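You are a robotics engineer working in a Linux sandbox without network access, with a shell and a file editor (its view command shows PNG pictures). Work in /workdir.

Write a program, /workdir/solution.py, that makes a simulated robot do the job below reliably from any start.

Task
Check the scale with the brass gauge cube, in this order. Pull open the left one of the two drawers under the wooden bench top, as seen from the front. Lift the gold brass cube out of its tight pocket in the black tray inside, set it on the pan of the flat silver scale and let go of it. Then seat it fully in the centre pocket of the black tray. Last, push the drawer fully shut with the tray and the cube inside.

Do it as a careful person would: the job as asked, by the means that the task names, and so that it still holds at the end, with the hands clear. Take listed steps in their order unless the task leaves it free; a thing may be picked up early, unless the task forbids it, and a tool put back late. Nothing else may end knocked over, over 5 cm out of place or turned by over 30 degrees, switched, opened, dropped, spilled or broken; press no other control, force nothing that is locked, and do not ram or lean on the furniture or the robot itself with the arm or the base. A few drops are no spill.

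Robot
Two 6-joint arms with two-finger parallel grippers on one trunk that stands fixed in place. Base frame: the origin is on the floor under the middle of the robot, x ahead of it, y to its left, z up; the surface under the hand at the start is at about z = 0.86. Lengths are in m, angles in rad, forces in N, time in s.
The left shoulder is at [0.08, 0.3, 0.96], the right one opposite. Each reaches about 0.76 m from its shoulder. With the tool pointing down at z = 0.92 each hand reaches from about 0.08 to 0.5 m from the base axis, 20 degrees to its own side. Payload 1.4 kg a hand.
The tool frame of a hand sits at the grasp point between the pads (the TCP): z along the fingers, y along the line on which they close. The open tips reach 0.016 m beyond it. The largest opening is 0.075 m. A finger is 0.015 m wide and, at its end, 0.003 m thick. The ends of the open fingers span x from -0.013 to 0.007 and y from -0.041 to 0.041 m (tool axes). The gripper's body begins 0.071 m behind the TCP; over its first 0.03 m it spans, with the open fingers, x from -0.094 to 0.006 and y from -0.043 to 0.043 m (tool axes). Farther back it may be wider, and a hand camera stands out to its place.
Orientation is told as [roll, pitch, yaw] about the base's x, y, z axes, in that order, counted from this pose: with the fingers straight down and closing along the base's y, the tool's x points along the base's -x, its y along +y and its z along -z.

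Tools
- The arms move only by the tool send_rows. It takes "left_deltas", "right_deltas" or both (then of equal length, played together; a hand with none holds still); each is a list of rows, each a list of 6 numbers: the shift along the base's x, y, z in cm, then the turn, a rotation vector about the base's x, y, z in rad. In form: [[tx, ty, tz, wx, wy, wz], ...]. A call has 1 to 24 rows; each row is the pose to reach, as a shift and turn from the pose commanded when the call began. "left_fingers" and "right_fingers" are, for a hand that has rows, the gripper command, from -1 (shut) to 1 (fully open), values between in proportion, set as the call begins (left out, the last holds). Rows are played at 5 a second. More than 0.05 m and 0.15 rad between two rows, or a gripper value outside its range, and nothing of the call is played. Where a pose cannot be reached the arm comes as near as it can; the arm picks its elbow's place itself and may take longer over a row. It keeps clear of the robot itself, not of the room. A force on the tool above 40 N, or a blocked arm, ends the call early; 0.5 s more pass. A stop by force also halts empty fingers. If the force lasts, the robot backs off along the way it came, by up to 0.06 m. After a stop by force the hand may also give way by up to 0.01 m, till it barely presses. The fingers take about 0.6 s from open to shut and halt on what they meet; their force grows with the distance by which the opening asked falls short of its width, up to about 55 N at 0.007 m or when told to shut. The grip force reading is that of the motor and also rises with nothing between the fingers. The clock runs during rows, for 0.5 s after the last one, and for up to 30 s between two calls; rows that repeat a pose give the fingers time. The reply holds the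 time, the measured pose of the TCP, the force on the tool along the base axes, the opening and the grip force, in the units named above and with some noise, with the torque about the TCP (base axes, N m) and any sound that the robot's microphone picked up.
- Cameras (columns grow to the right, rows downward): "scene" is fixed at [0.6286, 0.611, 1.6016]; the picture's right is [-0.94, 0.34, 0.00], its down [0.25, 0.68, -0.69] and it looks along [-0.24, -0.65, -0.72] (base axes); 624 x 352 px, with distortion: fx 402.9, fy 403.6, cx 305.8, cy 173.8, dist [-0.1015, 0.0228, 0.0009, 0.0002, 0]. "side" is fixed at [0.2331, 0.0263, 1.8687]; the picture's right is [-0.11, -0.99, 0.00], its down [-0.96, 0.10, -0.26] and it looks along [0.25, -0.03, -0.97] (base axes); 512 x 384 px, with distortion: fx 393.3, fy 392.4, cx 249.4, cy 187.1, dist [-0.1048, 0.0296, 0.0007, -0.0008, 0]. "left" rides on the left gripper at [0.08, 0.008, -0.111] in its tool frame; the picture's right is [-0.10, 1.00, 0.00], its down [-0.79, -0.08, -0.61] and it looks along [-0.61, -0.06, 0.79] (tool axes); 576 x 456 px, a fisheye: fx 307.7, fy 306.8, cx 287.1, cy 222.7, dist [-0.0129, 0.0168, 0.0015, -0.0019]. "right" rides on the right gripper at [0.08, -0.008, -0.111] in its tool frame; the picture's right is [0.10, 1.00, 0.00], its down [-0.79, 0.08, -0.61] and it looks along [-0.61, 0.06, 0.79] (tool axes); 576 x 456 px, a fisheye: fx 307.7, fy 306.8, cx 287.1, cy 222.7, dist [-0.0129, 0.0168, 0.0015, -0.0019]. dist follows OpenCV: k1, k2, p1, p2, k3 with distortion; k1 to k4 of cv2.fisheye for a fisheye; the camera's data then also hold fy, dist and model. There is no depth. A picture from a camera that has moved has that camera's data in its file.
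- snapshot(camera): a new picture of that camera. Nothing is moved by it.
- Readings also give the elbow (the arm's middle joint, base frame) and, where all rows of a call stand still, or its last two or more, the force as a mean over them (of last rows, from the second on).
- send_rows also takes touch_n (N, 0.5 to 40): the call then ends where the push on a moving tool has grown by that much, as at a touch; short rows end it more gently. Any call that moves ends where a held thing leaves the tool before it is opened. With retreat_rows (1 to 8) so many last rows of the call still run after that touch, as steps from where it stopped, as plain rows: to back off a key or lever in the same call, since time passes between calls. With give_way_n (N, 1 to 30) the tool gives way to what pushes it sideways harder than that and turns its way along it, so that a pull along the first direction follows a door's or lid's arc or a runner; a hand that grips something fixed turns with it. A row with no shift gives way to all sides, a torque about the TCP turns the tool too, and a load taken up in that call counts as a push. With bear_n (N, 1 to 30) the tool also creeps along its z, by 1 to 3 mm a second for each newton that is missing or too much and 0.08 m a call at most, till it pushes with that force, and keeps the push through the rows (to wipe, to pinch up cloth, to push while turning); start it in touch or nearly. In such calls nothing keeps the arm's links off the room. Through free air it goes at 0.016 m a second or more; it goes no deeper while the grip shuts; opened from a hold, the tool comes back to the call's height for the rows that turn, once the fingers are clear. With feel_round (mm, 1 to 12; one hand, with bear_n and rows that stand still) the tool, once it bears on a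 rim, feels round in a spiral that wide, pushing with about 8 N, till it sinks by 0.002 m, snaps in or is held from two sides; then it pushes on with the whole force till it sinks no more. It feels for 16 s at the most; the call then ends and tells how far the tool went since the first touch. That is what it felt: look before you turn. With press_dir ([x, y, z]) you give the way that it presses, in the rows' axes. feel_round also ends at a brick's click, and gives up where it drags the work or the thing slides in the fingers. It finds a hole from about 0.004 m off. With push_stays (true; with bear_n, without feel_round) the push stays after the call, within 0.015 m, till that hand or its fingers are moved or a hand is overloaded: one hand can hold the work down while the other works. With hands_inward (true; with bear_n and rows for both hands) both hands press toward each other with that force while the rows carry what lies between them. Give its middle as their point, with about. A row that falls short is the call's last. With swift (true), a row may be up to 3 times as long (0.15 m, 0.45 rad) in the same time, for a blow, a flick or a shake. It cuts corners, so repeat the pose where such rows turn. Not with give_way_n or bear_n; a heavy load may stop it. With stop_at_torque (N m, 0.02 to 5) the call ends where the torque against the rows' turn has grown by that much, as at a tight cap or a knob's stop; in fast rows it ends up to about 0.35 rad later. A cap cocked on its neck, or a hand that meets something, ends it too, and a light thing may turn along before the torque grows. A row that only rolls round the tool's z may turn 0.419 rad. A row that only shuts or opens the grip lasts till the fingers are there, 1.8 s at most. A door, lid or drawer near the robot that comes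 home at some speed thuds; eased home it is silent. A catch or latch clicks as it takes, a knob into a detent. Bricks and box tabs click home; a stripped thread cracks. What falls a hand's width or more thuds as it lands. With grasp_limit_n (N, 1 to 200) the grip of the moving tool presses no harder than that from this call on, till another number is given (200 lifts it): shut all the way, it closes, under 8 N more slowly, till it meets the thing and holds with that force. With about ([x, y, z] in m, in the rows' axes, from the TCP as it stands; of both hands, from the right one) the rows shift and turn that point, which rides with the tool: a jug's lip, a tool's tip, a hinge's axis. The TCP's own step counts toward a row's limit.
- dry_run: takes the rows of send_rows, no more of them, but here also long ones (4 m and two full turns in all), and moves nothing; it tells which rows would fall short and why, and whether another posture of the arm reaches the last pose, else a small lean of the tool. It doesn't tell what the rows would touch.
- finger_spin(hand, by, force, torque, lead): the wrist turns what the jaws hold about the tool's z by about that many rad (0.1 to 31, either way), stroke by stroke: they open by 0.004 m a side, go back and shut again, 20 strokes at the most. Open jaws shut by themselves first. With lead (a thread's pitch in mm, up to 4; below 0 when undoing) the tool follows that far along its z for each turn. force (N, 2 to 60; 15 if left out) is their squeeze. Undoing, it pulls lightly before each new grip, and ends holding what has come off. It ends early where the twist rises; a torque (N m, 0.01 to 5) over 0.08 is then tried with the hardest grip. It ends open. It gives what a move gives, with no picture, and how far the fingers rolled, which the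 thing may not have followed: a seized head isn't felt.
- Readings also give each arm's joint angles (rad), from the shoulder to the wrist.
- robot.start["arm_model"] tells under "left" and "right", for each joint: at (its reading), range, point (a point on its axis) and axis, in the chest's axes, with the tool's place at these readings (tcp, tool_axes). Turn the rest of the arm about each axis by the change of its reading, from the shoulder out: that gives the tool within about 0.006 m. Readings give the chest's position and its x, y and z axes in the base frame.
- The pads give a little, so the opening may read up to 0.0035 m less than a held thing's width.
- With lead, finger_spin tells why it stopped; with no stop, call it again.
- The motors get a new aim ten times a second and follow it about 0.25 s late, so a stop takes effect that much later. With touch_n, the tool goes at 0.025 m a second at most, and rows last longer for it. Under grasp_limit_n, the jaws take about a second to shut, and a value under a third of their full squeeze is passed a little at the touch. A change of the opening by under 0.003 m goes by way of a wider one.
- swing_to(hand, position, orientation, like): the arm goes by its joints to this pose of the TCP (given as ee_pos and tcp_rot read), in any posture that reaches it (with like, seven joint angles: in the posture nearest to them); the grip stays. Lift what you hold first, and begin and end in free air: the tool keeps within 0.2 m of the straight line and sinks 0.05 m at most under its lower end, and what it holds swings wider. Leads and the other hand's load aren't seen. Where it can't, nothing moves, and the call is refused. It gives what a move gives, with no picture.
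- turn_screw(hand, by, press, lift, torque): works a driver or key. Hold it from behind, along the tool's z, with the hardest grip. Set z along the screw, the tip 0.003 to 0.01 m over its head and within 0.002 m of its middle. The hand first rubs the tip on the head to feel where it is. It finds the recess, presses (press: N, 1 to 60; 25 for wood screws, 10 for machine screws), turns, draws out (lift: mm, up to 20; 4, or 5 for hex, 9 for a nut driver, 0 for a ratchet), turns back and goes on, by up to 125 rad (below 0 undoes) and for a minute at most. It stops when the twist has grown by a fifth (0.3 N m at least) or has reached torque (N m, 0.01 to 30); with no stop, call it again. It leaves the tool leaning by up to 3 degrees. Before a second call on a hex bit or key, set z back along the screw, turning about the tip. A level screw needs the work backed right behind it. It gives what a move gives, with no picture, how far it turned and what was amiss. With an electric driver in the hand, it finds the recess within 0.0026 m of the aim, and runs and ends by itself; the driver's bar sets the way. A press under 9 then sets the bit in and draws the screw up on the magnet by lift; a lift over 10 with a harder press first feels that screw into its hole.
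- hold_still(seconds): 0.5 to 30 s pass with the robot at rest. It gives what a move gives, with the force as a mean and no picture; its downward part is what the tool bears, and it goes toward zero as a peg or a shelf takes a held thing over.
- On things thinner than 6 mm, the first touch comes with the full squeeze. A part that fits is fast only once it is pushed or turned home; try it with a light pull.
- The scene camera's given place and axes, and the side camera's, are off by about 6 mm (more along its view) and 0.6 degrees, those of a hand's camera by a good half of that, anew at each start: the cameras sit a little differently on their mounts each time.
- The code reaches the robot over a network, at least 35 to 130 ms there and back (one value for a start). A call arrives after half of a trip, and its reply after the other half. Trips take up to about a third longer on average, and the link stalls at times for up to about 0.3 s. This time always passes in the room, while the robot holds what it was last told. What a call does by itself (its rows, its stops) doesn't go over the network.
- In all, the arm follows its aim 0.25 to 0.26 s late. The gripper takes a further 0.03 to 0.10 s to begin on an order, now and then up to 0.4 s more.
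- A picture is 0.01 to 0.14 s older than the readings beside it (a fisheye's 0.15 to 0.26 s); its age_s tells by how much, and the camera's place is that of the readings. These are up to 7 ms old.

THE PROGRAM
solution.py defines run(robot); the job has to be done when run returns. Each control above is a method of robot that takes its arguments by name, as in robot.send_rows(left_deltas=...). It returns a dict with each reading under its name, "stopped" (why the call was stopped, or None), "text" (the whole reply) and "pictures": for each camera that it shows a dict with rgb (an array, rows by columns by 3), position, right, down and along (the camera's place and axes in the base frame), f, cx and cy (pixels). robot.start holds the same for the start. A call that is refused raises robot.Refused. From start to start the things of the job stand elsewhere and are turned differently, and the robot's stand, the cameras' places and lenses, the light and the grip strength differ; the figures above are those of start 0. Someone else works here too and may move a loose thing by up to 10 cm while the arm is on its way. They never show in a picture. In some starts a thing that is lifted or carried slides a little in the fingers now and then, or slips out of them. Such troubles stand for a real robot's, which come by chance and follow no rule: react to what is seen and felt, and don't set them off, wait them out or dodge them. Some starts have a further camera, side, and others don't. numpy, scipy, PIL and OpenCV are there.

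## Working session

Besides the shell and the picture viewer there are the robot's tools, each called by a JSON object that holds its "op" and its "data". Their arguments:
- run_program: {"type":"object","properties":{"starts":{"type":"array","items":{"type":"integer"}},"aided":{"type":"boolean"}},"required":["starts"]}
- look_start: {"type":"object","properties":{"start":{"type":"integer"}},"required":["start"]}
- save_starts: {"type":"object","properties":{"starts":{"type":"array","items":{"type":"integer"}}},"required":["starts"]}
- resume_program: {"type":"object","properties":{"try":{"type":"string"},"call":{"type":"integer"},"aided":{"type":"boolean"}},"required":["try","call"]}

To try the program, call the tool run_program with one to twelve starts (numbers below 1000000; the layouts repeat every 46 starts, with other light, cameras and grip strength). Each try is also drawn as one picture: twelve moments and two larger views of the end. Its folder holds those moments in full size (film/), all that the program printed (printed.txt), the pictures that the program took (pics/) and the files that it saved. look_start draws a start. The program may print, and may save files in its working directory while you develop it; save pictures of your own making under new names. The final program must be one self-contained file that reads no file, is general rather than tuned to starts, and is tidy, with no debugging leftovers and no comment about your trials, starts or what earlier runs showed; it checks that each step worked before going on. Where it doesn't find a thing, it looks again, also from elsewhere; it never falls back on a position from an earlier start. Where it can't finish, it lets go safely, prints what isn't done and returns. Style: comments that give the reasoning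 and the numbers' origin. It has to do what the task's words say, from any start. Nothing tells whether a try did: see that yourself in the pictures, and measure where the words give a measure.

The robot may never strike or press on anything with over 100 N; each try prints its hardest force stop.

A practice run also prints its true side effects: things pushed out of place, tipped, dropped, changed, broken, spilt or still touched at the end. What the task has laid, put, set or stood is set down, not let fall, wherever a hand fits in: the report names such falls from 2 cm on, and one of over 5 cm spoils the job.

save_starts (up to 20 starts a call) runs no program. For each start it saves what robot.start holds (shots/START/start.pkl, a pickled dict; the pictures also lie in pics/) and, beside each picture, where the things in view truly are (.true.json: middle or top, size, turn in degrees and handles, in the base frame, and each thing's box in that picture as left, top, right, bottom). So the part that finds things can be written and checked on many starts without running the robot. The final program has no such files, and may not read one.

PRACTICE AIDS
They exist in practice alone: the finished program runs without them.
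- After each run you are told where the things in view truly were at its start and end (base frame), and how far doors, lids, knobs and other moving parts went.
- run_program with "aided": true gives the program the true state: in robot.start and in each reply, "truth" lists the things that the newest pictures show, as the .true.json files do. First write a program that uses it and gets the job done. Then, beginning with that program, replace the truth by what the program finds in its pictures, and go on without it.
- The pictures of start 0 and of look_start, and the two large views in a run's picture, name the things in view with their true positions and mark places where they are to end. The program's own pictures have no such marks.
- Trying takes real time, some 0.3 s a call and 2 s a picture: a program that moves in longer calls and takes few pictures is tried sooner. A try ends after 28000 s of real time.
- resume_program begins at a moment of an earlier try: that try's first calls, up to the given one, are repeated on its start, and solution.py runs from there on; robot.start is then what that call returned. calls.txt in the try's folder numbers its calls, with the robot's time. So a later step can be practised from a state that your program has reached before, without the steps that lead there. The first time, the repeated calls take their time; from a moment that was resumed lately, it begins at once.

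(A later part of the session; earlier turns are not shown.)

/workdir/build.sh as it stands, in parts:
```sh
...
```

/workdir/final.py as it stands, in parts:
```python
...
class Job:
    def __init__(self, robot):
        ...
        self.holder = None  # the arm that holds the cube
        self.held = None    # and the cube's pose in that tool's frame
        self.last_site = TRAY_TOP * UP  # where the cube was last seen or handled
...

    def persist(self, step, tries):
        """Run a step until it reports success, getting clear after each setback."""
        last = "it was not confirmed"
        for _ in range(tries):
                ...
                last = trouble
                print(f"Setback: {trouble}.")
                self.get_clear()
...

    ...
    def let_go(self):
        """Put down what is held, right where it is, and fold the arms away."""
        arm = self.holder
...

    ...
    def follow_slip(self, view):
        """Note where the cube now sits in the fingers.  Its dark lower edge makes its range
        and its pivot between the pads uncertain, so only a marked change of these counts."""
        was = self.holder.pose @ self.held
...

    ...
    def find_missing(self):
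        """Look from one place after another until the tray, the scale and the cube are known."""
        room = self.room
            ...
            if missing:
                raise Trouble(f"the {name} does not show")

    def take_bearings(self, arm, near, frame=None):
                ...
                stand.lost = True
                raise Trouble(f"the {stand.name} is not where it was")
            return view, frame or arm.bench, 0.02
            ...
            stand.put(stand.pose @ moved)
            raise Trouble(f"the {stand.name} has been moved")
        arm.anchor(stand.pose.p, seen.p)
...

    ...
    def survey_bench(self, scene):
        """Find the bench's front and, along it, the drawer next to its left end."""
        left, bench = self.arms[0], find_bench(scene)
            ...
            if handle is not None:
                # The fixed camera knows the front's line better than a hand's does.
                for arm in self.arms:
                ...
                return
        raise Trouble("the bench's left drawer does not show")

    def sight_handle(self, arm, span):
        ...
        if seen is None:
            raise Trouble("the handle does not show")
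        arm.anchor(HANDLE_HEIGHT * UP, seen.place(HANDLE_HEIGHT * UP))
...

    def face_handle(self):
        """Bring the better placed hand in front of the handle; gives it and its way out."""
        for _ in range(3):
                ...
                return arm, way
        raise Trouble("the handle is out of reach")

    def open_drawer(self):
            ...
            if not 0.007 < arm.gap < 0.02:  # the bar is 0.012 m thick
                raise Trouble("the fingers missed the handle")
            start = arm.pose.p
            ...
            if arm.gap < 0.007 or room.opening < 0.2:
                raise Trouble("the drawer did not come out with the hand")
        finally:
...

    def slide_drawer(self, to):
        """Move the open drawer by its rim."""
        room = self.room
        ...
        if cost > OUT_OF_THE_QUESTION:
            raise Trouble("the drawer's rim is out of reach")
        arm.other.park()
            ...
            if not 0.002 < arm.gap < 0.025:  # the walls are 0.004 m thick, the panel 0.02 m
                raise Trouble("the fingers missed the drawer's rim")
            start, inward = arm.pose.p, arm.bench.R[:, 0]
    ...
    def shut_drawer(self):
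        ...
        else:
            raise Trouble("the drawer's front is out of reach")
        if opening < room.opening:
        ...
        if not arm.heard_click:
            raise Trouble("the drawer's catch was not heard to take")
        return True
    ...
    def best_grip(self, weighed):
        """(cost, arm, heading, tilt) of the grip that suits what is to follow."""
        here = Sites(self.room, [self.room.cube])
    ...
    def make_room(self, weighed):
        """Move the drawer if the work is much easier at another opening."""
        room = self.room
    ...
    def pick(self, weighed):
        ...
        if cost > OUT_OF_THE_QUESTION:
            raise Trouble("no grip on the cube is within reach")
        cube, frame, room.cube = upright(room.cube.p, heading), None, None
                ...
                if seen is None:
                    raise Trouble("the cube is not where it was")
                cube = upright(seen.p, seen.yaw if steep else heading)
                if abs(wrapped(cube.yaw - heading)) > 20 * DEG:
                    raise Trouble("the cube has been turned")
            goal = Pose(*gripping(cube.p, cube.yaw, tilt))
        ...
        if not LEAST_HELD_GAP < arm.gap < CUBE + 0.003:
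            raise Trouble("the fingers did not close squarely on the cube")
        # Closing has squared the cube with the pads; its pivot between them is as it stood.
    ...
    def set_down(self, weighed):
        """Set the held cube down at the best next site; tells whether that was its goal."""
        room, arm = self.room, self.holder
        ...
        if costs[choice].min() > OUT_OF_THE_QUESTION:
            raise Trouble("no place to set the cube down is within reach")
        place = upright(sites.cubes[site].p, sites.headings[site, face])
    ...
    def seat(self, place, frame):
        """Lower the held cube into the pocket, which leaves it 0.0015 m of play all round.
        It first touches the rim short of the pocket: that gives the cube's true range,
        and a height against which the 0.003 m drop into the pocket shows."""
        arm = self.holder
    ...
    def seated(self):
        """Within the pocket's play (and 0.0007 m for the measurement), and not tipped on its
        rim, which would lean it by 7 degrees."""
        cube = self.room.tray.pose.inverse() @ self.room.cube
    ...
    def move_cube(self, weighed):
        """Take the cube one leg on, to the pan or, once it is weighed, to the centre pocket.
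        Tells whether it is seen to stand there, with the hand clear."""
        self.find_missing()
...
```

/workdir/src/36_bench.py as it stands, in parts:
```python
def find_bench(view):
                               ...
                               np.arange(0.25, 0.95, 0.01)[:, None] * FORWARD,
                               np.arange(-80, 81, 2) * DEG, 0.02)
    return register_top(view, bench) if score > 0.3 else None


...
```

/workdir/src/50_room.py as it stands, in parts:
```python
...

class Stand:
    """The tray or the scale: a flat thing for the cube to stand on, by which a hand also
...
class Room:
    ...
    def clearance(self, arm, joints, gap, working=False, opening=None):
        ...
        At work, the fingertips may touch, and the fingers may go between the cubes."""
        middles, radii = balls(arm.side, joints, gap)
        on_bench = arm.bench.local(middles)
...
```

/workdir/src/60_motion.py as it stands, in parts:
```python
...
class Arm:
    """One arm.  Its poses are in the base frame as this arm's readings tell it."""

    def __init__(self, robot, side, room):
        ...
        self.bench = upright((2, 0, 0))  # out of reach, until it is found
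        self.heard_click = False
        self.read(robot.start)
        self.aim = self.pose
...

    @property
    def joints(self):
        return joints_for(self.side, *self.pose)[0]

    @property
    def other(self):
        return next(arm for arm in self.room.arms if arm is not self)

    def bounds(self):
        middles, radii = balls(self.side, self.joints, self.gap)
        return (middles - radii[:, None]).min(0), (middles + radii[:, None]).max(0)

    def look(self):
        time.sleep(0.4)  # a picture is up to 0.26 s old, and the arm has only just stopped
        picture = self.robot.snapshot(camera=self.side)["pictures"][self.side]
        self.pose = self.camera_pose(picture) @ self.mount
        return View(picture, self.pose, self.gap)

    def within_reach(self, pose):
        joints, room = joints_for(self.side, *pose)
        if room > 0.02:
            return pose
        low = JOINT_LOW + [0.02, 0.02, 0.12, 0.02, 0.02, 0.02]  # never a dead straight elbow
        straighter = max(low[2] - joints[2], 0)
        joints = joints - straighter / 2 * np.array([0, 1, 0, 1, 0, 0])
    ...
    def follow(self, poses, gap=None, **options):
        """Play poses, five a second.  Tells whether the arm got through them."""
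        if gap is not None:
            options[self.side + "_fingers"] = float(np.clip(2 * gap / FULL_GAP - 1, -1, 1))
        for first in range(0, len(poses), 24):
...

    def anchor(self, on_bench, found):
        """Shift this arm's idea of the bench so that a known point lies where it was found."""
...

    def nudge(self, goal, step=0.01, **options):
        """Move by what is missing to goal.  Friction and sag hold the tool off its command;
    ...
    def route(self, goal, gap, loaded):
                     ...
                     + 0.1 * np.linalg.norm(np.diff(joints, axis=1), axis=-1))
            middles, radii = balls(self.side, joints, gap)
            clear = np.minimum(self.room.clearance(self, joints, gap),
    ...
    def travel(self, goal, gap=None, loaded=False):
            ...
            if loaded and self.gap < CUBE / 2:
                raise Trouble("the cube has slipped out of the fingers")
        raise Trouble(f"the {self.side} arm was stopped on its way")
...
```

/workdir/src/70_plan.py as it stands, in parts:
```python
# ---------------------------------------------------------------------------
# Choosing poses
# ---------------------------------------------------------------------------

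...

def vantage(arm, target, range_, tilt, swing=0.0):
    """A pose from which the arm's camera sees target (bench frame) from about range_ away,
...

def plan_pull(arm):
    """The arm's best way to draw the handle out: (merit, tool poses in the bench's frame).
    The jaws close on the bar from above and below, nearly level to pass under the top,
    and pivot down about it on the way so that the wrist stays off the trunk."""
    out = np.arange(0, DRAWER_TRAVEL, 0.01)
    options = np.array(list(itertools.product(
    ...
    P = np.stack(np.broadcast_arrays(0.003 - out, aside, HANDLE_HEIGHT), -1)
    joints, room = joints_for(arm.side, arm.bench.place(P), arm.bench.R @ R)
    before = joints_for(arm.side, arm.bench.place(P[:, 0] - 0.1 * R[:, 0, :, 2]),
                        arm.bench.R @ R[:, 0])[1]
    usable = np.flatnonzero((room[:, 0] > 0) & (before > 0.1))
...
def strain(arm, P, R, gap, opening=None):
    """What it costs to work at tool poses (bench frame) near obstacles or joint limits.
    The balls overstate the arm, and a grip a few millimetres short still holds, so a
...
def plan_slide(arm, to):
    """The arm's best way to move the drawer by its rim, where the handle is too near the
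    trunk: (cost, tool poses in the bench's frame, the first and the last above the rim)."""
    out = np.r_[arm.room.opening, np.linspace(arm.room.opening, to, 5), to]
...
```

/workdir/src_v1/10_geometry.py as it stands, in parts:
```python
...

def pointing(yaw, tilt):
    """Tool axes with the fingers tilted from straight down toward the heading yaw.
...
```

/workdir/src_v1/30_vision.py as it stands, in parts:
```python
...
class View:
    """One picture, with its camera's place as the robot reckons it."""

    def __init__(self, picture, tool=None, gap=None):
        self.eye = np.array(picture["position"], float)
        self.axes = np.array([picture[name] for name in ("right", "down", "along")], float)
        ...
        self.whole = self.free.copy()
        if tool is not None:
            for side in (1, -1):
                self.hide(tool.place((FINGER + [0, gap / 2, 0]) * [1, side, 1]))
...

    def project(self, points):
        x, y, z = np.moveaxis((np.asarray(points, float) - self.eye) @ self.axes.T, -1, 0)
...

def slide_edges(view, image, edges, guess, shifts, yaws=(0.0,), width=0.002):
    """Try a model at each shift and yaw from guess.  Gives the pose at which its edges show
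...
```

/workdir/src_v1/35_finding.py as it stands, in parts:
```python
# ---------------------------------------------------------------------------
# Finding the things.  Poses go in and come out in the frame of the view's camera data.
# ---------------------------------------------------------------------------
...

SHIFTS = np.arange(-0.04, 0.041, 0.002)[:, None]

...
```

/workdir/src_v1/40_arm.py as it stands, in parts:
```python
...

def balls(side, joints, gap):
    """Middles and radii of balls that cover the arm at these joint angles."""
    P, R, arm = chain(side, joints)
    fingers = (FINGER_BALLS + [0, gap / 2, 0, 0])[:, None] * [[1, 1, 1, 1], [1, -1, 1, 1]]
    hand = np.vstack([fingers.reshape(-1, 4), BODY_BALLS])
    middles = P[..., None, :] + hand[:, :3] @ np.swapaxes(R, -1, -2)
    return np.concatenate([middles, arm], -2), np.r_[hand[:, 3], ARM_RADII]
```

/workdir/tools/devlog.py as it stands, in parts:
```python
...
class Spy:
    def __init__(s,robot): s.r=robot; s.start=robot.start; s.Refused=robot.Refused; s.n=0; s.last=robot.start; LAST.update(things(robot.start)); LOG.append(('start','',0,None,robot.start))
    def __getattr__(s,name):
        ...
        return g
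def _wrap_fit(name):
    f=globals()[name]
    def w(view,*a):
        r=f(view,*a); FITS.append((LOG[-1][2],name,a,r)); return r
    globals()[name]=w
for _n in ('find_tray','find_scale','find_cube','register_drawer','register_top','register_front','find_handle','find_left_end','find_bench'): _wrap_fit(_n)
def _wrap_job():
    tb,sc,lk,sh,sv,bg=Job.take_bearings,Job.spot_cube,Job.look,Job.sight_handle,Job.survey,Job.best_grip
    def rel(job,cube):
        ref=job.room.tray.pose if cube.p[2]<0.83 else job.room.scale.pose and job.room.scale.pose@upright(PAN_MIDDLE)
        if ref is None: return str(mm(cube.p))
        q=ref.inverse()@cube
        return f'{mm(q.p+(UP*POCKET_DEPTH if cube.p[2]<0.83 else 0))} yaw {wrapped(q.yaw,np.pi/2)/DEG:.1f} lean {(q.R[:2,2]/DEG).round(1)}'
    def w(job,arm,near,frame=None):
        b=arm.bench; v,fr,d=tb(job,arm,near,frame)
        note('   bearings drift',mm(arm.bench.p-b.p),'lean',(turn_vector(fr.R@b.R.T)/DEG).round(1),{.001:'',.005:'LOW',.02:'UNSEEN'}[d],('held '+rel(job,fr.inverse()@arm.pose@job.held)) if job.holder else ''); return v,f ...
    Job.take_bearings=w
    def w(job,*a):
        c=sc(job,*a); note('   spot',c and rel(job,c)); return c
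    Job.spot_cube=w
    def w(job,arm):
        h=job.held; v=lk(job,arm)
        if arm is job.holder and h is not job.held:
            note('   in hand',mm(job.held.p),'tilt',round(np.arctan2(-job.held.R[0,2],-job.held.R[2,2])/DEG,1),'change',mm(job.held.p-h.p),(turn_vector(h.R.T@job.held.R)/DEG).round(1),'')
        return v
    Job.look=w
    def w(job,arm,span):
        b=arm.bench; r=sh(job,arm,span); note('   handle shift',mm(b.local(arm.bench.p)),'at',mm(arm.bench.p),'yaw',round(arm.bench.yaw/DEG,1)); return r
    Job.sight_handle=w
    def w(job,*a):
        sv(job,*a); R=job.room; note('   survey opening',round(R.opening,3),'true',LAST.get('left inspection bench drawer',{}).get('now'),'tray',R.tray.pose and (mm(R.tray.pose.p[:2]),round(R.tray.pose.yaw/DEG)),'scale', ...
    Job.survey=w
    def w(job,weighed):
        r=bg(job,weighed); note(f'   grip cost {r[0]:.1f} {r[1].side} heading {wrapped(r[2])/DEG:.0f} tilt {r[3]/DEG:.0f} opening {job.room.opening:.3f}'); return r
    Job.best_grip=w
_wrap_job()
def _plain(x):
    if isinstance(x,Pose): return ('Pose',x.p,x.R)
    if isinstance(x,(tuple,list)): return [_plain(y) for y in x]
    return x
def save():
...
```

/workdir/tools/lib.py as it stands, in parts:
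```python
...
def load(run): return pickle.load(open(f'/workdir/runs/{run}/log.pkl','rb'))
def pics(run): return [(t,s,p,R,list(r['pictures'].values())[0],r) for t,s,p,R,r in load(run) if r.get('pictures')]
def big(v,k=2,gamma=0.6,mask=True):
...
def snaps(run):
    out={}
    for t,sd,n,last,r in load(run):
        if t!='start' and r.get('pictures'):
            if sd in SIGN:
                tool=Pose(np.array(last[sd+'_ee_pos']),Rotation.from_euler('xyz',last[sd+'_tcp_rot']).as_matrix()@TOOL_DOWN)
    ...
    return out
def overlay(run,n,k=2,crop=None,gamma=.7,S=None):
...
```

View /workdir/runs/013_start2/film.png

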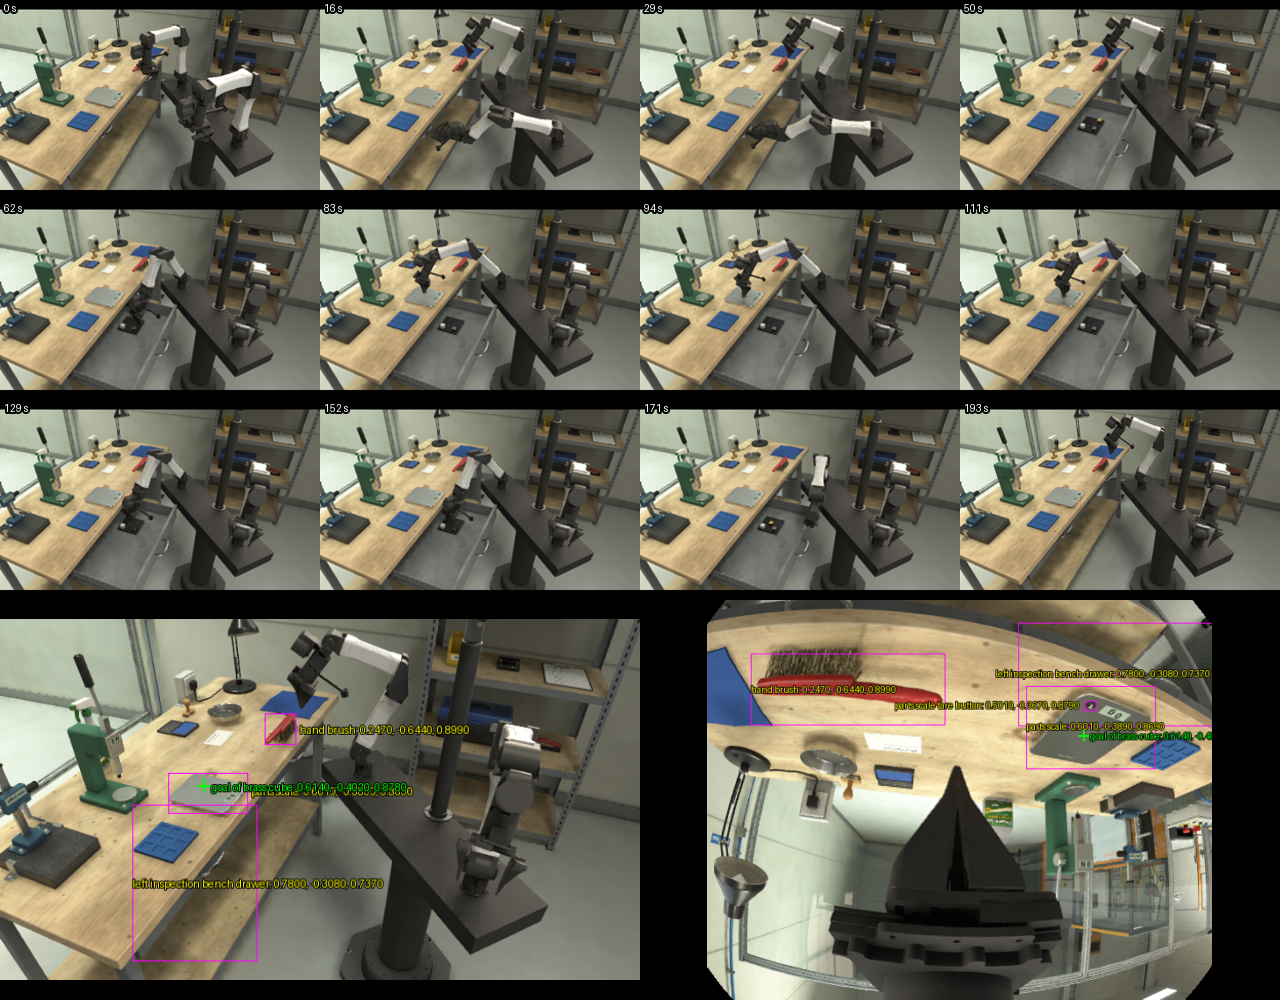

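```bash
cd /workdir && mkdir -p src_v2 && cp src/[0-9]*.py src_v2/ && rm -f src/core0.py src/exp?.py && python3 - <<'E'
exec(open('tools/ed.py').read())
# geometry
sub('10_geometry.py','''def pointing(yaw, tilt):''','''ORIGIN = upright((0, 0, 0))


def pivoted(point, R):
    """The motion that turns by R about this point."""
    return Pose(point - R @ point, R)


def pointing(yaw, tilt):''')
# vision
sub('30_vision.py','''    """One picture, with its camera's place as the robot reckons it."""

    def __init__(self, picture, tool=None, gap=None):
''','''    """One picture, with the place of its camera and of the tool that carries that.  These
    start out as the robot reckons them; for a fixed camera the base stands for the tool."""

    def __init__(self, picture, tool=ORIGIN, gap=None):
        self.tool = tool
''')
sub('30_vision.py','''        if tool is not None:
            for side''','''        if gap is not None:
            for side''')
sub('30_vision.py','''    def project(self, points):''','''    def refer_to(self, frame):
        """From now on, tell this view in another frame (which is given in the present one)."""
        self.eye, self.axes = frame.local(self.eye), self.axes @ frame.R
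        self.tool = frame.inverse() @ self.tool

    def project(self, points):''')
cut('30_vision.py','def slide_edges','SIDES = ','''def slide_edges(view, image, edges, shifts, yaws=(0.0,), width=0.002):
    """Try a model at each shift, and at each yaw about the view's tool.  Gives the pose at which
    its edges show best, and how well, from 0 to 1; edges mostly out of view count for less."""
    best = (ORIGIN, 0.0)
    for yaw in yaws:
        frame = pivoted(view.tool.p, about(2, yaw))
        points = edges[:, :3] + shifts[:, None]
        high, low = (view.project(frame.place(points + sign * width * edges[:, 6:9]))
                     for sign in (1, -1))
        seen = sample(view.free, high) * sample(view.free, low)
        rise = np.tanh((sample(image, high) - sample(image, low)) / edges[:, 9])
        scores = np.sum(rise * seen, 1) / np.maximum(seen.sum(1), len(edges) / 3)
        if scores.max() > best[1]:
            best = (frame @ upright(shifts[np.argmax(scores)]), float(scores.max()))
    return best


''')
sub('35_finding.py',"# Finding the things.  Poses go in and come out in the frame of the view's camera data.","# Finding the things.  Poses go in and come out in the frame that the view is told in.")
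cut('35_finding.py','SHIFTS = ',None,'''# Finding the bench.  Each of these refers the view to the bench's frame, as far as it can.

SHIFTS = np.arange(-0.04, 0.041, 0.002)[:, None]


def register_level(view, seen, height):
    """By a thing that was seen with this pose, but is known to lie level at this height."""
    level = pivoted(view.tool.p, seen.R @ about(2, -seen.yaw))
    view.refer_to(level @ upright((level.local(seen.p)[2] - height) * UP))


def register_top(view):
    """By the front edge of the wooden top."""
    height = SLAB_BOTTOM if view.eye[0] < BENCH_EDGE else BENCH_TOP
    slab = edge((BENCH_EDGE, -0.4, height), (BENCH_EDGE, 0.4, height), (1, 0, 1), 0.08, 80)
    pose, score = slide_edges(view, view.warmth, slab, SHIFTS * FORWARD,
                              np.arange(-5, 5.1, 0.5) * DEG)
    if score > 0.2:
        view.refer_to(pose)


def register_drawer(view, openings):
    """By the open drawer's walls.  Gives the opening, looked for near each of those given."""
    # The walls' tops are lighter than their inner faces, and so is the floor.
    front, walls = PANEL_BACK - min(openings) + 0.03, []
    for side in (1, -1):
        y = side * DRAWER_HALF_WIDTH
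        walls += [edge((front, y, WALL_TOP), (-0.04, y, WALL_TOP), (0, side, 0), 0.1, 30),
                  edge((front, y, DRAWER_FLOOR), (-0.04, y, DRAWER_FLOOR), (0, -side, 0), 0.1, 30)]
    pose, score = slide_edges(view, view.light, np.vstack(walls), SHIFTS * LEFTWARD)
    if score > 0.4:
        view.refer_to(pose)
    panel = edge((PANEL_BACK, -0.3, PANEL_TOP), (PANEL_BACK, 0.3, PANEL_TOP), -FORWARD, 0.1, 60)
    shifts = np.vstack([SHIFTS - opening for opening in openings]) * FORWARD
    pose, score = slide_edges(view, view.light, panel, shifts, width=0.0015)
    return min(-pose.p[0], DRAWER_TRAVEL) if score > 0.4 else openings[0]
''')
open('src/36_bench.py','w').write('''

def register_roughly(view):
    """By the longest edge of wood that faces the robot, for a view told in the base frame.
    Gives the bench's frame, whose origin is not yet at the handle; or None."""
    base = view.tool
    view.tool = ORIGIN
    slab = edge((BENCH_EDGE, -0.7, 0.843), (BENCH_EDGE, 0.7, 0.843), (1, 0, 0.5), 0.25, 70)
    bench, score = slide_edges(view, view.wood, slab, np.arange(0.25, 0.95, 0.01)[:, None] * FORWARD,
                               np.arange(-80, 81, 2) * DEG, 0.02)
    view.tool = base
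    if score < 0.3:
        return None
    view.refer_to(bench)
    register_top(view)
    return base @ view.tool.inverse()


def register_left_end(view):
    """By the front of the top and that front's left end.  Tells whether they show."""
    view.refer_to(upright(view.eye * LEFTWARD))
    slab = edge((BENCH_EDGE, -0.6, SLAB_BOTTOM), (BENCH_EDGE, 0.6, SLAB_BOTTOM), UP, 0.08, 60)
    bench, score = slide_edges(view, view.warmth, slab, 3 * SHIFTS * UP,
                               np.arange(-12, 12.1, 1) * DEG, 0.008)
    along = np.arange(-1, 1, 0.005)
    pixels = view.project(bench.place(along[:, None] * LEFTWARD + [BENCH_EDGE, 0, 0.845]))
    votes = np.sign(sample(view.warmth, pixels) - 0.08) * sample(view.free, pixels)
    end = np.argmax(np.cumsum(votes))  # the split with most wood on its right and least on its left
    view.refer_to(bench @ upright((0, along[end] - BENCH_LEFT_END, 0)))
    return score > 0.4 and votes[max(end - 40, 0):end].sum() > 25 and votes[end + 1:end + 13].sum() < -8


def front_edges(eye):
    """The long edges of the bench's front, seen from near the handle: the wooden top's
    face and underside, and the lower end of the dark grey below them."""
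    def slope(x, z):
        return (z - eye[2]) / (x - eye[0])

    lowest = min((PANEL_FRONT, PANEL_BOTTOM), (RAIL_FRONT, RAIL_BOTTOM), key=lambda e: slope(*e))
    lines = [(BENCH_EDGE, SLAB_BOTTOM, UP), (*lowest, -UP)]
    if eye[2] < BENCH_TOP:
        lines.append((BENCH_EDGE, BENCH_TOP, -UP))
    if slope(PANEL_FRONT, PANEL_TOP) < slope(BENCH_EDGE, SLAB_BOTTOM):
        lines.append((PANEL_FRONT, PANEL_TOP, UP))
    return np.vstack([edge((x, -0.2, z), (x, 0.2, z), rising, 0.25, 50) for x, z, rising in lines])


def register_front(view):
    """By the edges of the shut drawer's front, from near by.  Tells whether they show."""
    bright = np.percentile(view.light, 80)
    image = view.wood + np.minimum(view.light, bright)
    not_grey = np.float32((view.light > bright - 0.3) | (view.warmth > 0.08))
    panel = np.array(list(itertools.product([PANEL_FRONT], np.linspace(-0.2, 0.2, 21),
                                            (0.7, 0.715, 0.73, 0.78))))

    def on_grey(points):
        """The shelf and the floor below have long edges too; this tells the panel from them."""
        pixels = view.project(points)
        return np.mean(sample(not_grey * view.free, pixels), -1) < 0.06

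    shifts = np.array(list(itertools.product(np.arange(-0.05, 0.1, 0.004), [0],
                                             np.arange(-0.06, 0.061, 0.003))))
    shifts = shifts[on_grey(panel + shifts[:, None]) | ~shifts.any(1)]
    if not len(shifts):
        return False
    rough, _ = slide_edges(view, image, front_edges(view.eye), shifts, np.arange(-6, 7, 3) * DEG, 0.003)
    middle = upright(HANDLE_HEIGHT * UP)

    def edges_from(eye):
        return front_edges(eye + middle.p) - np.r_[middle.p, np.zeros(7)]

    fits = [fit_edges(view, image, edges_from, start @ middle, (0.02, 0.001, 0.02), 3 * DEG, 48)
            for start in (ORIGIN, rough)]
    pose, support = max(((pose @ middle.inverse(), support * on_grey(pose.place(panel - middle.p)))
                         for pose, support in fits), key=lambda fit: fit[1])
    view.refer_to(pose)
    return support > 0.5


def register_handle(view, span):
    """By the handle, looked for up to span along the front.  Tells whether it shows.
    The chrome's glints and dark streaks stand out from the plain panel around it."""
    busy = abs(view.light - cv2.GaussianBlur(view.light, (0, 0), 2))
    busy = cv2.GaussianBlur(np.minimum(busy, 0.1), (0, 0), 2)
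    half = HANDLE_LENGTH / 2
    bow = np.vstack([np.linspace((0, -half, 0), (0, half, 0), 24),
                     *(np.linspace((0, y, 0), (PANEL_FRONT, y, 0), 6) for y in (-half, half))])
    beside = np.vstack([np.linspace((0, y + 0.015 * np.sign(y), 0), (0, 2 * y, 0), 12)
                        for y in (-half, half)])
    shifts = np.array(list(itertools.product([0], np.arange(-span, span, 0.003), SHIFTS[:, 0] / 2)))
    means = []
    for points in (bow, beside):
        pixels = view.project(points + shifts[:, None] + HANDLE_HEIGHT * UP)
        free = sample(view.free, pixels)
        means.append(np.sum(sample(busy, pixels) * free, 1) / np.maximum(free.sum(1), 0.8 * len(points)))
    best = np.argmax(means[0] - means[1])
    view.refer_to(upright(shifts[best]))
    return means[0][best] - means[1][best] > 0.02
''')
# slide_edges pivot: explicit
sub('30_vision.py','''def slide_edges(view, image, edges, shifts, yaws=(0.0,), width=0.002):
    """Try a model at each shift, and at each yaw about the view's tool.  Gives the pose at which
    its edges show best, and how well, from 0 to 1; edges mostly out of view count for less."""''','''def slide_edges(view, image, edges, shifts, yaws=(0.0,), width=0.002, pivot=None):
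    """Try a model at each shift, and at each yaw about pivot or the tool.  Gives the pose at which
    its edges show best, and how well, from 0 to 1; edges mostly out of view count for less."""''')
sub('30_vision.py','pivoted(view.tool.p, about(2, yaw))','pivoted(view.tool.p if pivot is None else pivot, about(2, yaw))')
sub('36_bench.py','''    base = view.tool
    view.tool = ORIGIN
''','''    tool = view.tool
''')
sub('36_bench.py','''DEG, 0.02)
    view.tool = base
''','''DEG, 0.02, ORIGIN.p)
''')
sub('36_bench.py','return base @ view','return tool @ view')
sub('36_bench.py',"[on_grey(panel + shifts[:, None]) | ~shifts.any(1)]","[on_grey(panel + shifts[:, None])]")
# arm
sub('40_arm.py','''def balls(side, joints, gap):
    """Middles and radii of balls that cover the arm at these joint angles."""
    P, R, arm = chain(side, joints)
''','''def balls(side, joints, gap, lean):
    """Middles and radii of balls that cover the arm at these joint readings, where the
    readings lean the hand by this much."""
    P, R, arm = chain(side, joints)
''')
sub('40_arm.py','np.swapaxes(R, -1, -2)\n','np.swapaxes(R, -1, -2) @ lean\n')
sub('50_room.py','balls(arm.side, joints, gap)','balls(arm.side, joints, gap, arm.lean)')
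sub('50_room.py','''class Stand:''','''def widest_opening(bench):
    """How far the drawer can come out before its front meets the robot's shoulder beam."""
    out = np.arange(0, DRAWER_TRAVEL - 0.005, 0.005)
    rim = np.linspace((PANEL_FRONT, -0.35, PANEL_TOP), (PANEL_FRONT, 0.35, PANEL_TOP), 15)
    free = distance(bench.place(rim - out[:, None, None] * FORWARD), TRUNK).min(1) > 0
    return out[max(np.cumprod(free).sum() - 1, 0)]


class Stand:''')
M='60_motion.py'
sub(M,'''    """One arm.  Its poses are in the base frame as this arm's readings tell it."""''','''    """One arm.  Its pose and aim, and the goals of its moves, are in terms of its readings.
    The tool truly lies some millimetres and some degrees off those: the first is taken up
    in where this arm places the bench, and the second in its lean."""''')
sub(M,'''        self.heard_click = False
        self.read''','''        self.lean = np.eye(3)
        self.heard_click = False
        self.read''')
sub(M,'balls(self.side, self.joints, self.gap)','balls(self.side, self.joints, self.gap, self.lean)')
sub(M,'balls(self.side, joints, gap)','balls(self.side, joints, gap, self.lean)')
cut(M,'    def look(self):','    def within_reach','''    @property
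    def tool(self):
        """The tool's true pose in the bench's frame."""
        return Pose(self.bench.local(self.pose.p), (self.lean @ self.bench.R).T @ self.pose.R)

    def reading(self, tool):
        """What the readings say when the tool has this pose in the bench's frame."""
        return Pose(self.bench.place(tool.p), self.lean @ self.bench.R @ tool.R)

    def adopt(self, tool):
        """Take the tool to have this pose in the bench's frame just now."""
        self.bench = self.bench.shifted(self.pose.p - self.bench.place(tool.p))
        self.lean = self.pose.R @ (self.bench.R @ tool.R).T

    def look(self):
        """A picture from the hand, told in the bench's frame."""
        time.sleep(0.4)  # a picture is up to 0.26 s old, and the arm has only just stopped
        picture = self.robot.snapshot(camera=self.side)["pictures"][self.side]
        self.pose = self.camera_pose(picture) @ self.mount
        view = View(picture, self.pose, self.gap)
        view.refer_to(self.pose @ self.tool.inverse())
        return view

''')
cut(M,'    def anchor(','    def nudge','')
P='70_plan.py'
cut(P,'def vantage','def plan_pull','''def vantage(arm, target, range_, tilt):
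    """The cost of a tool pose, and that pose, from which the arm's camera sees target from
    about range_ away with the fingers near this tilt."""
    toward = np.arctan2(*(target - arm.bench.local(SHOULDER[arm.side]))[1::-1])
    headings, tilts, ranges = np.array(list(itertools.product(
        toward + np.arange(-60, 61, 15) * DEG, np.arange(0, 61, 5) * DEG, (1, 1.15, 1.3, 1.5)))).T
    R = pointing(headings, tilts)
    P = target - (range_ * ranges)[:, None] * (R @ SIGHT) - R @ EYE
    joints, room = joints_for(arm.side, *arm.reading(Pose(P, R)))
    clear = arm.room.clearance(arm, joints, FULL_GAP)
    cost = (abs(tilts - tilt) + 0.3 * abs(wrapped(headings)) + ranges
            + 10 * np.maximum(0.25 - room, 0) + 100 * np.maximum(0.05 - clear, 0))
    best = np.argmin(cost)
    return cost[best], Pose(P[best], R[best])


''')
sub(P,'# Choosing poses\n',"# Choosing tool poses, in the bench's frame\n")
sub(P,'np.arange(0, DRAWER_TRAVEL, 0.01)','np.arange(0, widest_opening(arm.bench) + 0.005, 0.01)')
sub(P,'''joints_for(arm.side, arm.bench.place(P), arm.bench.R @ R)''','joints_for(arm.side, *arm.reading(Pose(P, R)))')
sub(P,'''    before = joints_for(arm.side, arm.bench.place(P[:, 0] - 0.1 * R[:, 0, :, 2]),
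                        arm.bench.R @ R[:, 0])[1]''','''    before = joints_for(arm.side, *arm.reading(Pose(P[:, 0] - 0.1 * R[:, 0, :, 2], R[:, 0])))[1]''')
sub(P,"(merit, tool poses in the bench's frame)","(merit, tool poses)")
sub(P,"tool poses in the bench's frame, the","tool poses, the")
sub(P,"at tool poses (bench frame) near","at tool poses near")
E
cat > src/80_job.py <<'E'


# ---------------------------------------------------------------------------
# The job
# ---------------------------------------------------------------------------

LEAST_HELD_GAP = 0.018   # the pads give 0.0035 m; under this the cube is not between them
LEAST_EYE_HEIGHT = 0.03  # over a surface; from lower down it is seen too flat to measure on


class Job:
    def __init__(self, robot):
        self.robot, self.room = robot, Room()
        self.arms = [Arm(robot, side, self.room) for side in SIGN]
        self.holder = None  # the arm that holds the cube
        self.held = None    # and the cube's pose in that tool's frame
        self.last_site = TRAY_TOP * UP  # where the cube was last seen or handled
        self.sunk = False   # whether it was felt to drop into the pocket

    def persist(self, step, tries):
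        """Run a step until it reports success, getting clear after each setback."""
        last = "it was not confirmed"
        for _ in range(tries):
            try:
                if step():
                    return
            except Trouble as trouble:
                last = trouble
                print(f"Setback: {trouble}.")
                self.get_clear()
        raise Trouble(last)

    def get_clear(self):
        if self.holder is not None and self.holder.gap < LEAST_HELD_GAP:
            self.holder = None
        self.room.cube = None
        for arm in self.arms:
            if not arm.parked and self.room.clearance(arm, arm.joints, arm.gap) < 0.03:
                if arm is not self.holder:
                    arm.grip(WORK_GAP)
                arm.withdraw(0.05)

    def let_go(self):
        """Put down what is held, right where it is, and fold the arms away."""
        arm = self.holder
        if arm is not None:
            arm.press(-UP, 3, 0.3)
            arm.grip(WORK_GAP, 6)
            self.holder = None
            arm.withdraw(0.08)
        for arm in self.arms:
            arm.park()

    # ----- Looking -----

    def look(self, arm):
        view = arm.look()
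        if arm is self.holder:
            self.check_hold()
            self.follow_slip(view)
            view.hide((view.tool @ self.held).place(corners([-CUBE / 2] * 3, [CUBE / 2] * 3)), 4)
        return view

    def follow_slip(self, view):
        """Note where the cube now sits in the fingers.  Its dark lower edge makes its range
        and its pivot between the pads uncertain, so only a marked change of these counts."""
        was = view.tool @ self.held
        cube = find_cube(view, was, 0.035, (DEG, 5 * DEG, DEG))
        if cube is None:
            return
        sight = unit(cube.p - view.eye)
        nearer = (was.p - cube.p) @ sight
        middle = cube.p + sight * nearer * (abs(nearer) < 0.005)
        turned = np.linalg.norm(turn_vector(was.R.T @ cube.R)) > 7 * DEG
        if turned or np.linalg.norm(middle - was.p) > 0.0007:
            self.held = view.tool.inverse() @ Pose(middle, cube.R if turned else was.R)

    def check_hold(self):
        if self.holder.gap < LEAST_HELD_GAP:
            self.holder = None
            raise Trouble("the cube has slipped out of the fingers")

    def spot_cube(self, view, guess, span, lean, doubt, yaws=(0,)):
        """The pose of the standing cube, if it shows within span of guess.
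        doubt is how well the view's height is known."""
        cube = find_cube(view, guess, span, lean, yaws)
        if cube is None:
            return None
        # Its range follows from its size and from the height it stands at: weigh the two.
        sight, error = unit(cube.p - view.eye), 0.02 * np.linalg.norm(cube.p - view.eye)
        above = cube.p[2] - CUBE / 2 - self.room.stand_near(guess.p).footing(cube.p)
        self.last_site = cube.p
        return cube.shifted(-sight * above * sight[2] / (sight[2] ** 2 + (doubt / error) ** 2))

    def locate(self, arm, view, stand, seen):
        """Note where the tray or the scale was seen, measured from the bench's own edges."""
        room, from_tool = self.room, view.tool.inverse() @ seen
        register_level(view, seen, stand.top)
        register_top(view)
        if stand is room.tray:
            # If the tray is elsewhere than it was, the whole drawer may have slid.
            slid = 0 if stand.pose is None else (view.tool @ from_tool).p[0] - stand.pose.p[0]
            room.opening = register_drawer(view, [room.opening, room.opening - slid])
        stand.put(view.tool @ from_tool)
        arm.adopt(view.tool)

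    def survey(self, target, range_, tilt):
        """Look at target from some way off, with the better placed arm, for the tray or the
        scale and for the cube."""
        room, stand = self.room, self.room.stand_near(target)
        (_, pose), arm = min(((vantage(arm, target, range_, tilt), arm)
                              for arm in ([self.holder] if self.holder else self.arms)),
                             key=lambda offer: offer[0][0] + 0.3 * offer[1].parked)
        arm.other.park()
        arm.travel(arm.reading(pose), None if self.holder else FULL_GAP, self.holder is not None)
        view = self.look(arm)
        seen = stand.find(view, upright([*target[:2], stand.top]), 0.3)
        if seen is not None:
            self.locate(arm, view, stand, seen)
        if self.holder is None and room.cube is None:
            room.cube = self.spot_cube(view, upright([*target[:2], stand.foot + CUBE / 2]), 0.45,
                                       (DEG, DEG, 15 * DEG), 0.02 if seen is None else 0.002, (0, 30, 60))

    def find_missing(self):
        """Look from one place after another until the tray, the scale and the cube are known."""
        room = self.room
        middle = (PANEL_BACK - room.opening) / 2 + 0.02
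        scale = room.scale.pose.p[1] if room.scale.pose else -0.1
        lookouts = [((middle, -0.08, TRAY_TOP), 0.38, 10), ((0.13, scale, SCALE_TOP), 0.33, 35),
                    ((middle, 0.15, TRAY_TOP), 0.38, 25), ((0.13, scale + 0.3, SCALE_TOP), 0.42, 40),
                    ((middle, -0.2, TRAY_TOP), 0.3, 0), ((0.13, scale - 0.3, SCALE_TOP), 0.42, 40),
                    ((0.02, -0.1, TRAY_TOP), 0.35, 45), ((0.02, 0.15, TRAY_TOP), 0.35, 45)]
        if room.stand_near(self.last_site) is room.scale:
            lookouts[:2] = lookouts[1::-1]
        for target, range_, tilt in lookouts:
            if room.stand_near(target).lost or not (room.cube or self.holder):
                self.survey(np.array(target), range_, tilt * DEG)
        for name, missing in (("tray", room.tray.lost), ("scale", room.scale.lost),
                              ("cube", not (room.cube or self.holder))):
            if missing:
                raise Trouble(f"the {name} does not show")

    def take_bearings(self, arm, near, arrived=False):
        """Look, at work near this place, and set the arm's reckoning right by the tray or the
        scale.  Gives the view, and how well its height is known."""
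        view, stand = self.look(arm), self.room.stand_near(near)
        if view.eye[2] - stand.top < LEAST_EYE_HEIGHT:
            return view, 0.005
        seen = stand.find(view, stand.pose, 0.14 if arrived else 0)
        if seen is None:
            if arrived and np.linalg.norm(near - stand.pose.p) < 0.1:
                stand.lost = True
                raise Trouble(f"the {stand.name} is not where it was")
            return view, 0.01
        bench = squared(seen, stand.pose) @ stand.pose.inverse()
        drift = bench.local(view.tool.p) - view.tool.p
        if np.linalg.norm(drift[:2]) > 0.025 or abs(bench.yaw) > 8 * DEG:  # too much for the readings
            self.locate(arm, view, stand, seen)
            raise Trouble(f"the {stand.name} has been moved")
        view.refer_to(bench)
        arm.adopt(view.tool)
        return view, 0.001

    # ----- The drawer -----

    def survey_bench(self):
        """Find the bench's front and, along it, the drawer next to its left end."""
        left = self.arms[0]
        bench = register_roughly(View(self.robot.snapshot(camera="scene")["pictures"]["scene"]))
        for arm in self.arms:
            if arm.pose.p[2] < 1:
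                arm.line(arm.aim.shifted(0.12 * UP), step=0.04)
        for swivel in np.array([0, 25, -25, -50]) * DEG:
            heading = swivel + (bench.yaw if bench else 0)
            left.travel(left.within_reach(Pose(np.array([0.3, 0.3, 1.08]), pointing(heading, 45 * DEG))))
            view = left.look()
            view.refer_to(view.tool @ left.pose.inverse() @ (bench or ORIGIN))
            # The fixed camera knows the front's line better than a hand's does.
            front = bench or register_roughly(view)
            if front and register_left_end(view) and register_handle(view, 0.12):
                handle = left.pose @ view.tool.inverse()
                for arm in self.arms:
                    arm.bench = front @ upright(front.local(handle.p) * LEFTWARD)
                return
        raise Trouble("the bench's left drawer does not show")

    def sight_handle(self, arm, span):
        """Set the arm's reckoning right by the drawer's front; gives the shift along that."""
        view, was = arm.look(), arm.tool
        if not (register_front(view) and register_handle(view, span)):
            raise Trouble("the handle does not show")
        arm.adopt(view.tool)
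        return was.p[1] - view.tool.p[1]

    def face_handle(self):
        """Bring the better placed hand in front of the handle; gives it and its way out."""
        for _ in range(3):
            (_, way), arm = max(((plan_pull(arm), arm) for arm in self.arms), key=lambda x: x[0][0])
            if not way:
                break
            arm.other.park()
            arm.travel(arm.reading(way[0].shifted(-0.1 * way[0].R[:, 2])), HANDLE_GAP)
            aside = self.sight_handle(arm, 0.15)
            arm.other.bench = arm.bench
            if abs(aside) < 0.03:
                return arm, way
        raise Trouble("the handle is out of reach")

    def open_drawer(self):
        room = self.room
        if room.opening > 0.02:  # left ajar by an earlier pull; the handle is found with it shut
            self.shut_drawer()
        self.survey_bench()
        arm, way = self.face_handle()
        inward, outward = way[0].R[:, 2], -arm.bench.R[:, 0]
        try:
            arm.settle(arm.reading(way[0].shifted(-0.05 * inward)), 0.004)
            self.sight_handle(arm, 0.012)
            arm.settle(arm.reading(way[0].shifted(-0.03 * inward)), 0.004)
            arm.settle(arm.reading(way[0]), 0.004, step=0.005)
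            arm.grip(0, 8, grasp_limit_n=20)
            if not 0.007 < arm.gap < 0.02:  # the bar is 0.012 m thick
                raise Trouble("the fingers missed the handle")
            start = arm.pose.p
            arm.adopt(Pose(way[0].p, arm.tool.R))
            arm.other.bench = arm.bench
            if arm.follow([arm.reading(pose) for pose in way[:2] + way[2:-2:2] + way[-2:]]):
                arm.haul(arm.pose.p + outward * (arm.tool.p[0] - way[-1].p[0]))
            # The soft wrist stretches, so the drawer trails the reading by about a centimetre.
            room.slide_to(max((arm.pose.p - start) @ outward - 0.01, 0))
            if arm.gap < 0.007 or room.opening < 0.2:
                raise Trouble("the drawer did not come out with the hand")
        finally:
            arm.grip(0.035)
            arm.line(arm.aim.shifted(-0.05 * arm.aim.R[:, 2]))
        return True

    def slide_drawer(self, to):
        """Move the open drawer by its rim."""
        room = self.room
        (cost, way), arm = min(((plan_slide(arm, to), arm) for arm in self.arms),
                               key=lambda x: x[0][0])
        if cost > OUT_OF_THE_QUESTION:
            raise Trouble("the drawer's rim is out of reach")
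        arm.other.park()
        arm.travel(arm.reading(way[0]), FULL_GAP)
        try:
            arm.settle(arm.reading(way[1].shifted(-0.008 * UP)), 0.004)
            arm.grip(0, 8, grasp_limit_n=30)
            if not 0.002 < arm.gap < 0.025:  # the walls are 0.004 m thick, the panel 0.02 m
                raise Trouble("the fingers missed the drawer's rim")
            start, inward = arm.pose.p, arm.bench.R[:, 0]
            arm.haul(start + (room.opening - to) * inward)
            room.slide_to(room.opening + (start - arm.pose.p) @ inward)
        finally:
            arm.grip(FULL_GAP)
            arm.line(arm.aim.shifted(0.06 * UP))

    def shut_drawer(self):
        room = self.room
        for opening in room.opening * np.linspace(1, 0.5, 6):
            # Reckon with the drawer standing 0.015 m further out than is thought.
            (cost, way), arm = min(((plan_push(arm, opening + 0.015), arm) for arm in self.arms),
                                   key=lambda x: x[0][0] + 0.3 * x[1].parked)
            if cost < 12:
                break
        else:
            raise Trouble("the drawer's front is out of reach")
        if opening < room.opening:
            self.slide_drawer(opening - 0.02)
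        arm.other.park()
        inward, home = arm.bench.R[:, 0], way[-1]
        way[-1] = home.shifted(-0.03 * FORWARD)
        arm.travel(arm.reading(way[0]), 0.0)
        arm.heard_click = False
        arm.line(*map(arm.reading, way[1:]))
        # The last stretch goes by force, so that the drawer comes home without being rammed.
        for force in (15, 25):
            if not arm.heard_click:
                arm.press(inward, force)
        room.slide_to(0.0 if arm.heard_click else max(home.p[0] - arm.tool.p[0], 0))
        arm.line(arm.pose.shifted(-0.1 * inward))
        if not arm.heard_click:
            raise Trouble("the drawer's catch was not heard to take")
        return True

    # ----- The cube -----

    def best_grip(self, weighed):
        """(cost, arm, heading, tilt) of the grip that suits what is to follow."""
        here = Sites(self.room, [self.room.cube])
        costs = here.taking(destinations(self.room, weighed))
        costs += np.reshape([0.3 * arm.parked for arm in self.arms], (2, 1, 1, 1))
        index, _, face, tilt = cheapest(costs)
        return costs.min(), self.arms[index], here.headings[0, face], TILTS[tilt]

    def make_room(self, weighed):
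        """Move the drawer if the work is much easier at another opening."""
        room = self.room
        now, costs = room.opening, {}
        for opening in (now, widest_opening(self.arms[0].bench), now - 0.05, now - 0.1):
            room.slide_to(opening)
            costs[opening] = self.best_grip(weighed)[0] + 10 * (opening != now)
        room.slide_to(now)
        best = min(costs, key=costs.get)
        if abs(best - now) > 0.015:
            self.slide_drawer(best)
            room.cube, room.tray.lost = None, True
            self.find_missing()

    def pick(self, weighed):
        room = self.room
        cost, arm, heading, tilt = self.best_grip(weighed)
        if cost > 30:
            self.make_room(weighed)
            cost, arm, heading, tilt = self.best_grip(weighed)
        if cost > OUT_OF_THE_QUESTION:
            raise Trouble("no grip on the cube is within reach")
        cube, room.cube = upright(room.cube.p, heading), None
        goal = Pose(*gripping(cube.p, heading, tilt))
        arm.other.park()
        arm.travel(arm.reading(goal.shifted(STAND_OFF * backing(goal.R))), WORK_GAP)
        for count, back in enumerate((0.06, 0.025, 0, 0, 0)):
            if arm.tool.place(EYE)[2] > cube.p[2] - CUBE / 2 + LEAST_EYE_HEIGHT:
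                view, doubt = self.take_bearings(arm, cube.p, count == 0)
                # The closing jaws square up a cube that is somewhat turned, and flat views
                # tell its turn badly, so only the steeper ones may change the heading.
                steep = tilt < 38 * DEG
                seen = self.spot_cube(view, cube, 0.05, (DEG, DEG, (12 if steep else 4) * DEG), doubt)
                if seen is None:
                    raise Trouble("the cube is not where it was")
                cube = upright(seen.p, seen.yaw if steep else heading)
                if abs(wrapped(cube.yaw - heading)) > 20 * DEG:
                    raise Trouble("the cube has been turned")
            goal = Pose(*gripping(cube.p, cube.yaw, tilt))
            goal = arm.reading(goal.shifted(back * backing(goal.R)))
            if not back and np.linalg.norm(goal.p - arm.pose.p) < 0.004:
                break
            if not arm.settle(goal, 0.003 + back / 10):
                raise Trouble("the hand was stopped on its way to the cube")
        arm.grip(0, 8, grasp_limit_n=40)
        if not LEAST_HELD_GAP < arm.gap < CUBE + 0.003:
            raise Trouble("the fingers did not close squarely on the cube")
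        # Closing has squared the cube with the pads; its pivot between them is as it stood.
        held = arm.tool.inverse() @ cube
        self.holder, self.held = arm, Pose(held.p, pointing(0, grip_tilt(held)).T)
        arm.nudge(arm.pose.shifted(0.025 * UP), 0.005)  # straight up, out of its pocket
        self.check_hold()
        arm.withdraw(0.045)
        self.look(arm)

    def carrying(self, cube):
        """The holder's reading at which the held cube has this pose."""
        return self.holder.reading(cube @ self.held.inverse())

    def set_down(self, weighed):
        """Set the held cube down at the best next site; tells whether that was its goal."""
        room, arm = self.room, self.holder
        onward = destinations(room, weighed)
        costs = [sites.setting(self.arms.index(arm), grip_tilt(self.held)) for sites in onward]
        choice = np.argmin([cost.min() for cost in costs])
        sites, (site, face, tilt) = onward[choice], cheapest(costs[choice])
        if costs[choice].min() > OUT_OF_THE_QUESTION:
            raise Trouble("no place to set the cube down is within reach")
        place = upright(sites.cubes[site].p, sites.headings[site, face])
        # Aslant, it touches with one lower edge, and rocks flat about that edge.
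        slant = 0.0 if sites.exact else TILTS[tilt] - grip_tilt(self.held)
        touching = place @ pivoted(-CUBE / 2 * (np.sign(slant) * FORWARD + UP), about(1, -slant))
        back = backing((touching @ self.held.inverse()).R)
        self.last_site = place.p
        arm.travel(self.carrying(touching.shifted(STAND_OFF * back)), loaded=True)
        self.take_bearings(arm, place.p, True)
        arm.settle(self.carrying(touching.shifted(0.05 * back)), 0.006)
        self.steer(touching, 0.02)
        if sites.exact:
            self.seat(place)
        else:
            self.steer(touching, 0.01)
            arm.press(-UP, 4)
        self.check_hold()
        arm.grip(WORK_GAP, 6)
        self.holder = None
        arm.withdraw(0.03)
        arm.withdraw(0.07)
        view, doubt = self.take_bearings(arm, place.p)
        lean = 6 * DEG if sites.exact else (DEG, DEG, 4 * DEG)
        room.cube = self.spot_cube(view, place, 0.025, lean, doubt)
        return choice == 0

    def steer(self, target, rise):
        """Bring the held cube over target by eye, at this height."""
        self.take_bearings(self.holder, target.p)
        self.holder.hover(self.carrying(target.shifted(rise * UP)))

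    def seat(self, place):
        """Lower the held cube into the pocket, which leaves it 0.0015 m of play all round.
        It first touches the rim short of the pocket: that gives the cube's true range,
        and a height against which the 0.003 m drop into the pocket shows."""
        arm = self.holder
        for attempt, ahead in enumerate((-0.01, 0, 0, -0.002, 0.002, 0, -0.003, 0.003)):
            target = place @ upright((ahead, 0, POCKET_DEPTH))
            for rise in (0.008, 0.004) if attempt else (0.008,):
                self.steer(target, rise)
            arm.press(-UP, 3)
            view, _ = self.take_bearings(arm, place.p)
            cube = view.tool @ self.held
            depth = target.p[2] - cube.p[2]
            self.sunk = attempt > 0 and depth > 0.6 * POCKET_DEPTH
            if self.sunk:
                break
            if attempt == 0:
                sight = unit(cube.p - view.eye)
                self.held = view.tool.inverse() @ cube.shifted(sight * depth / sight[2])
            arm.lift(0.008)

    def on_pan(self):
        cube = self.room.scale.pose.local(self.room.cube.p)
        return np.all(abs(cube - PAN_MIDDLE)[:2] < PAN_SIZE / 2 - CUBE / 2) and cube[2] > 0

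    def seated(self):
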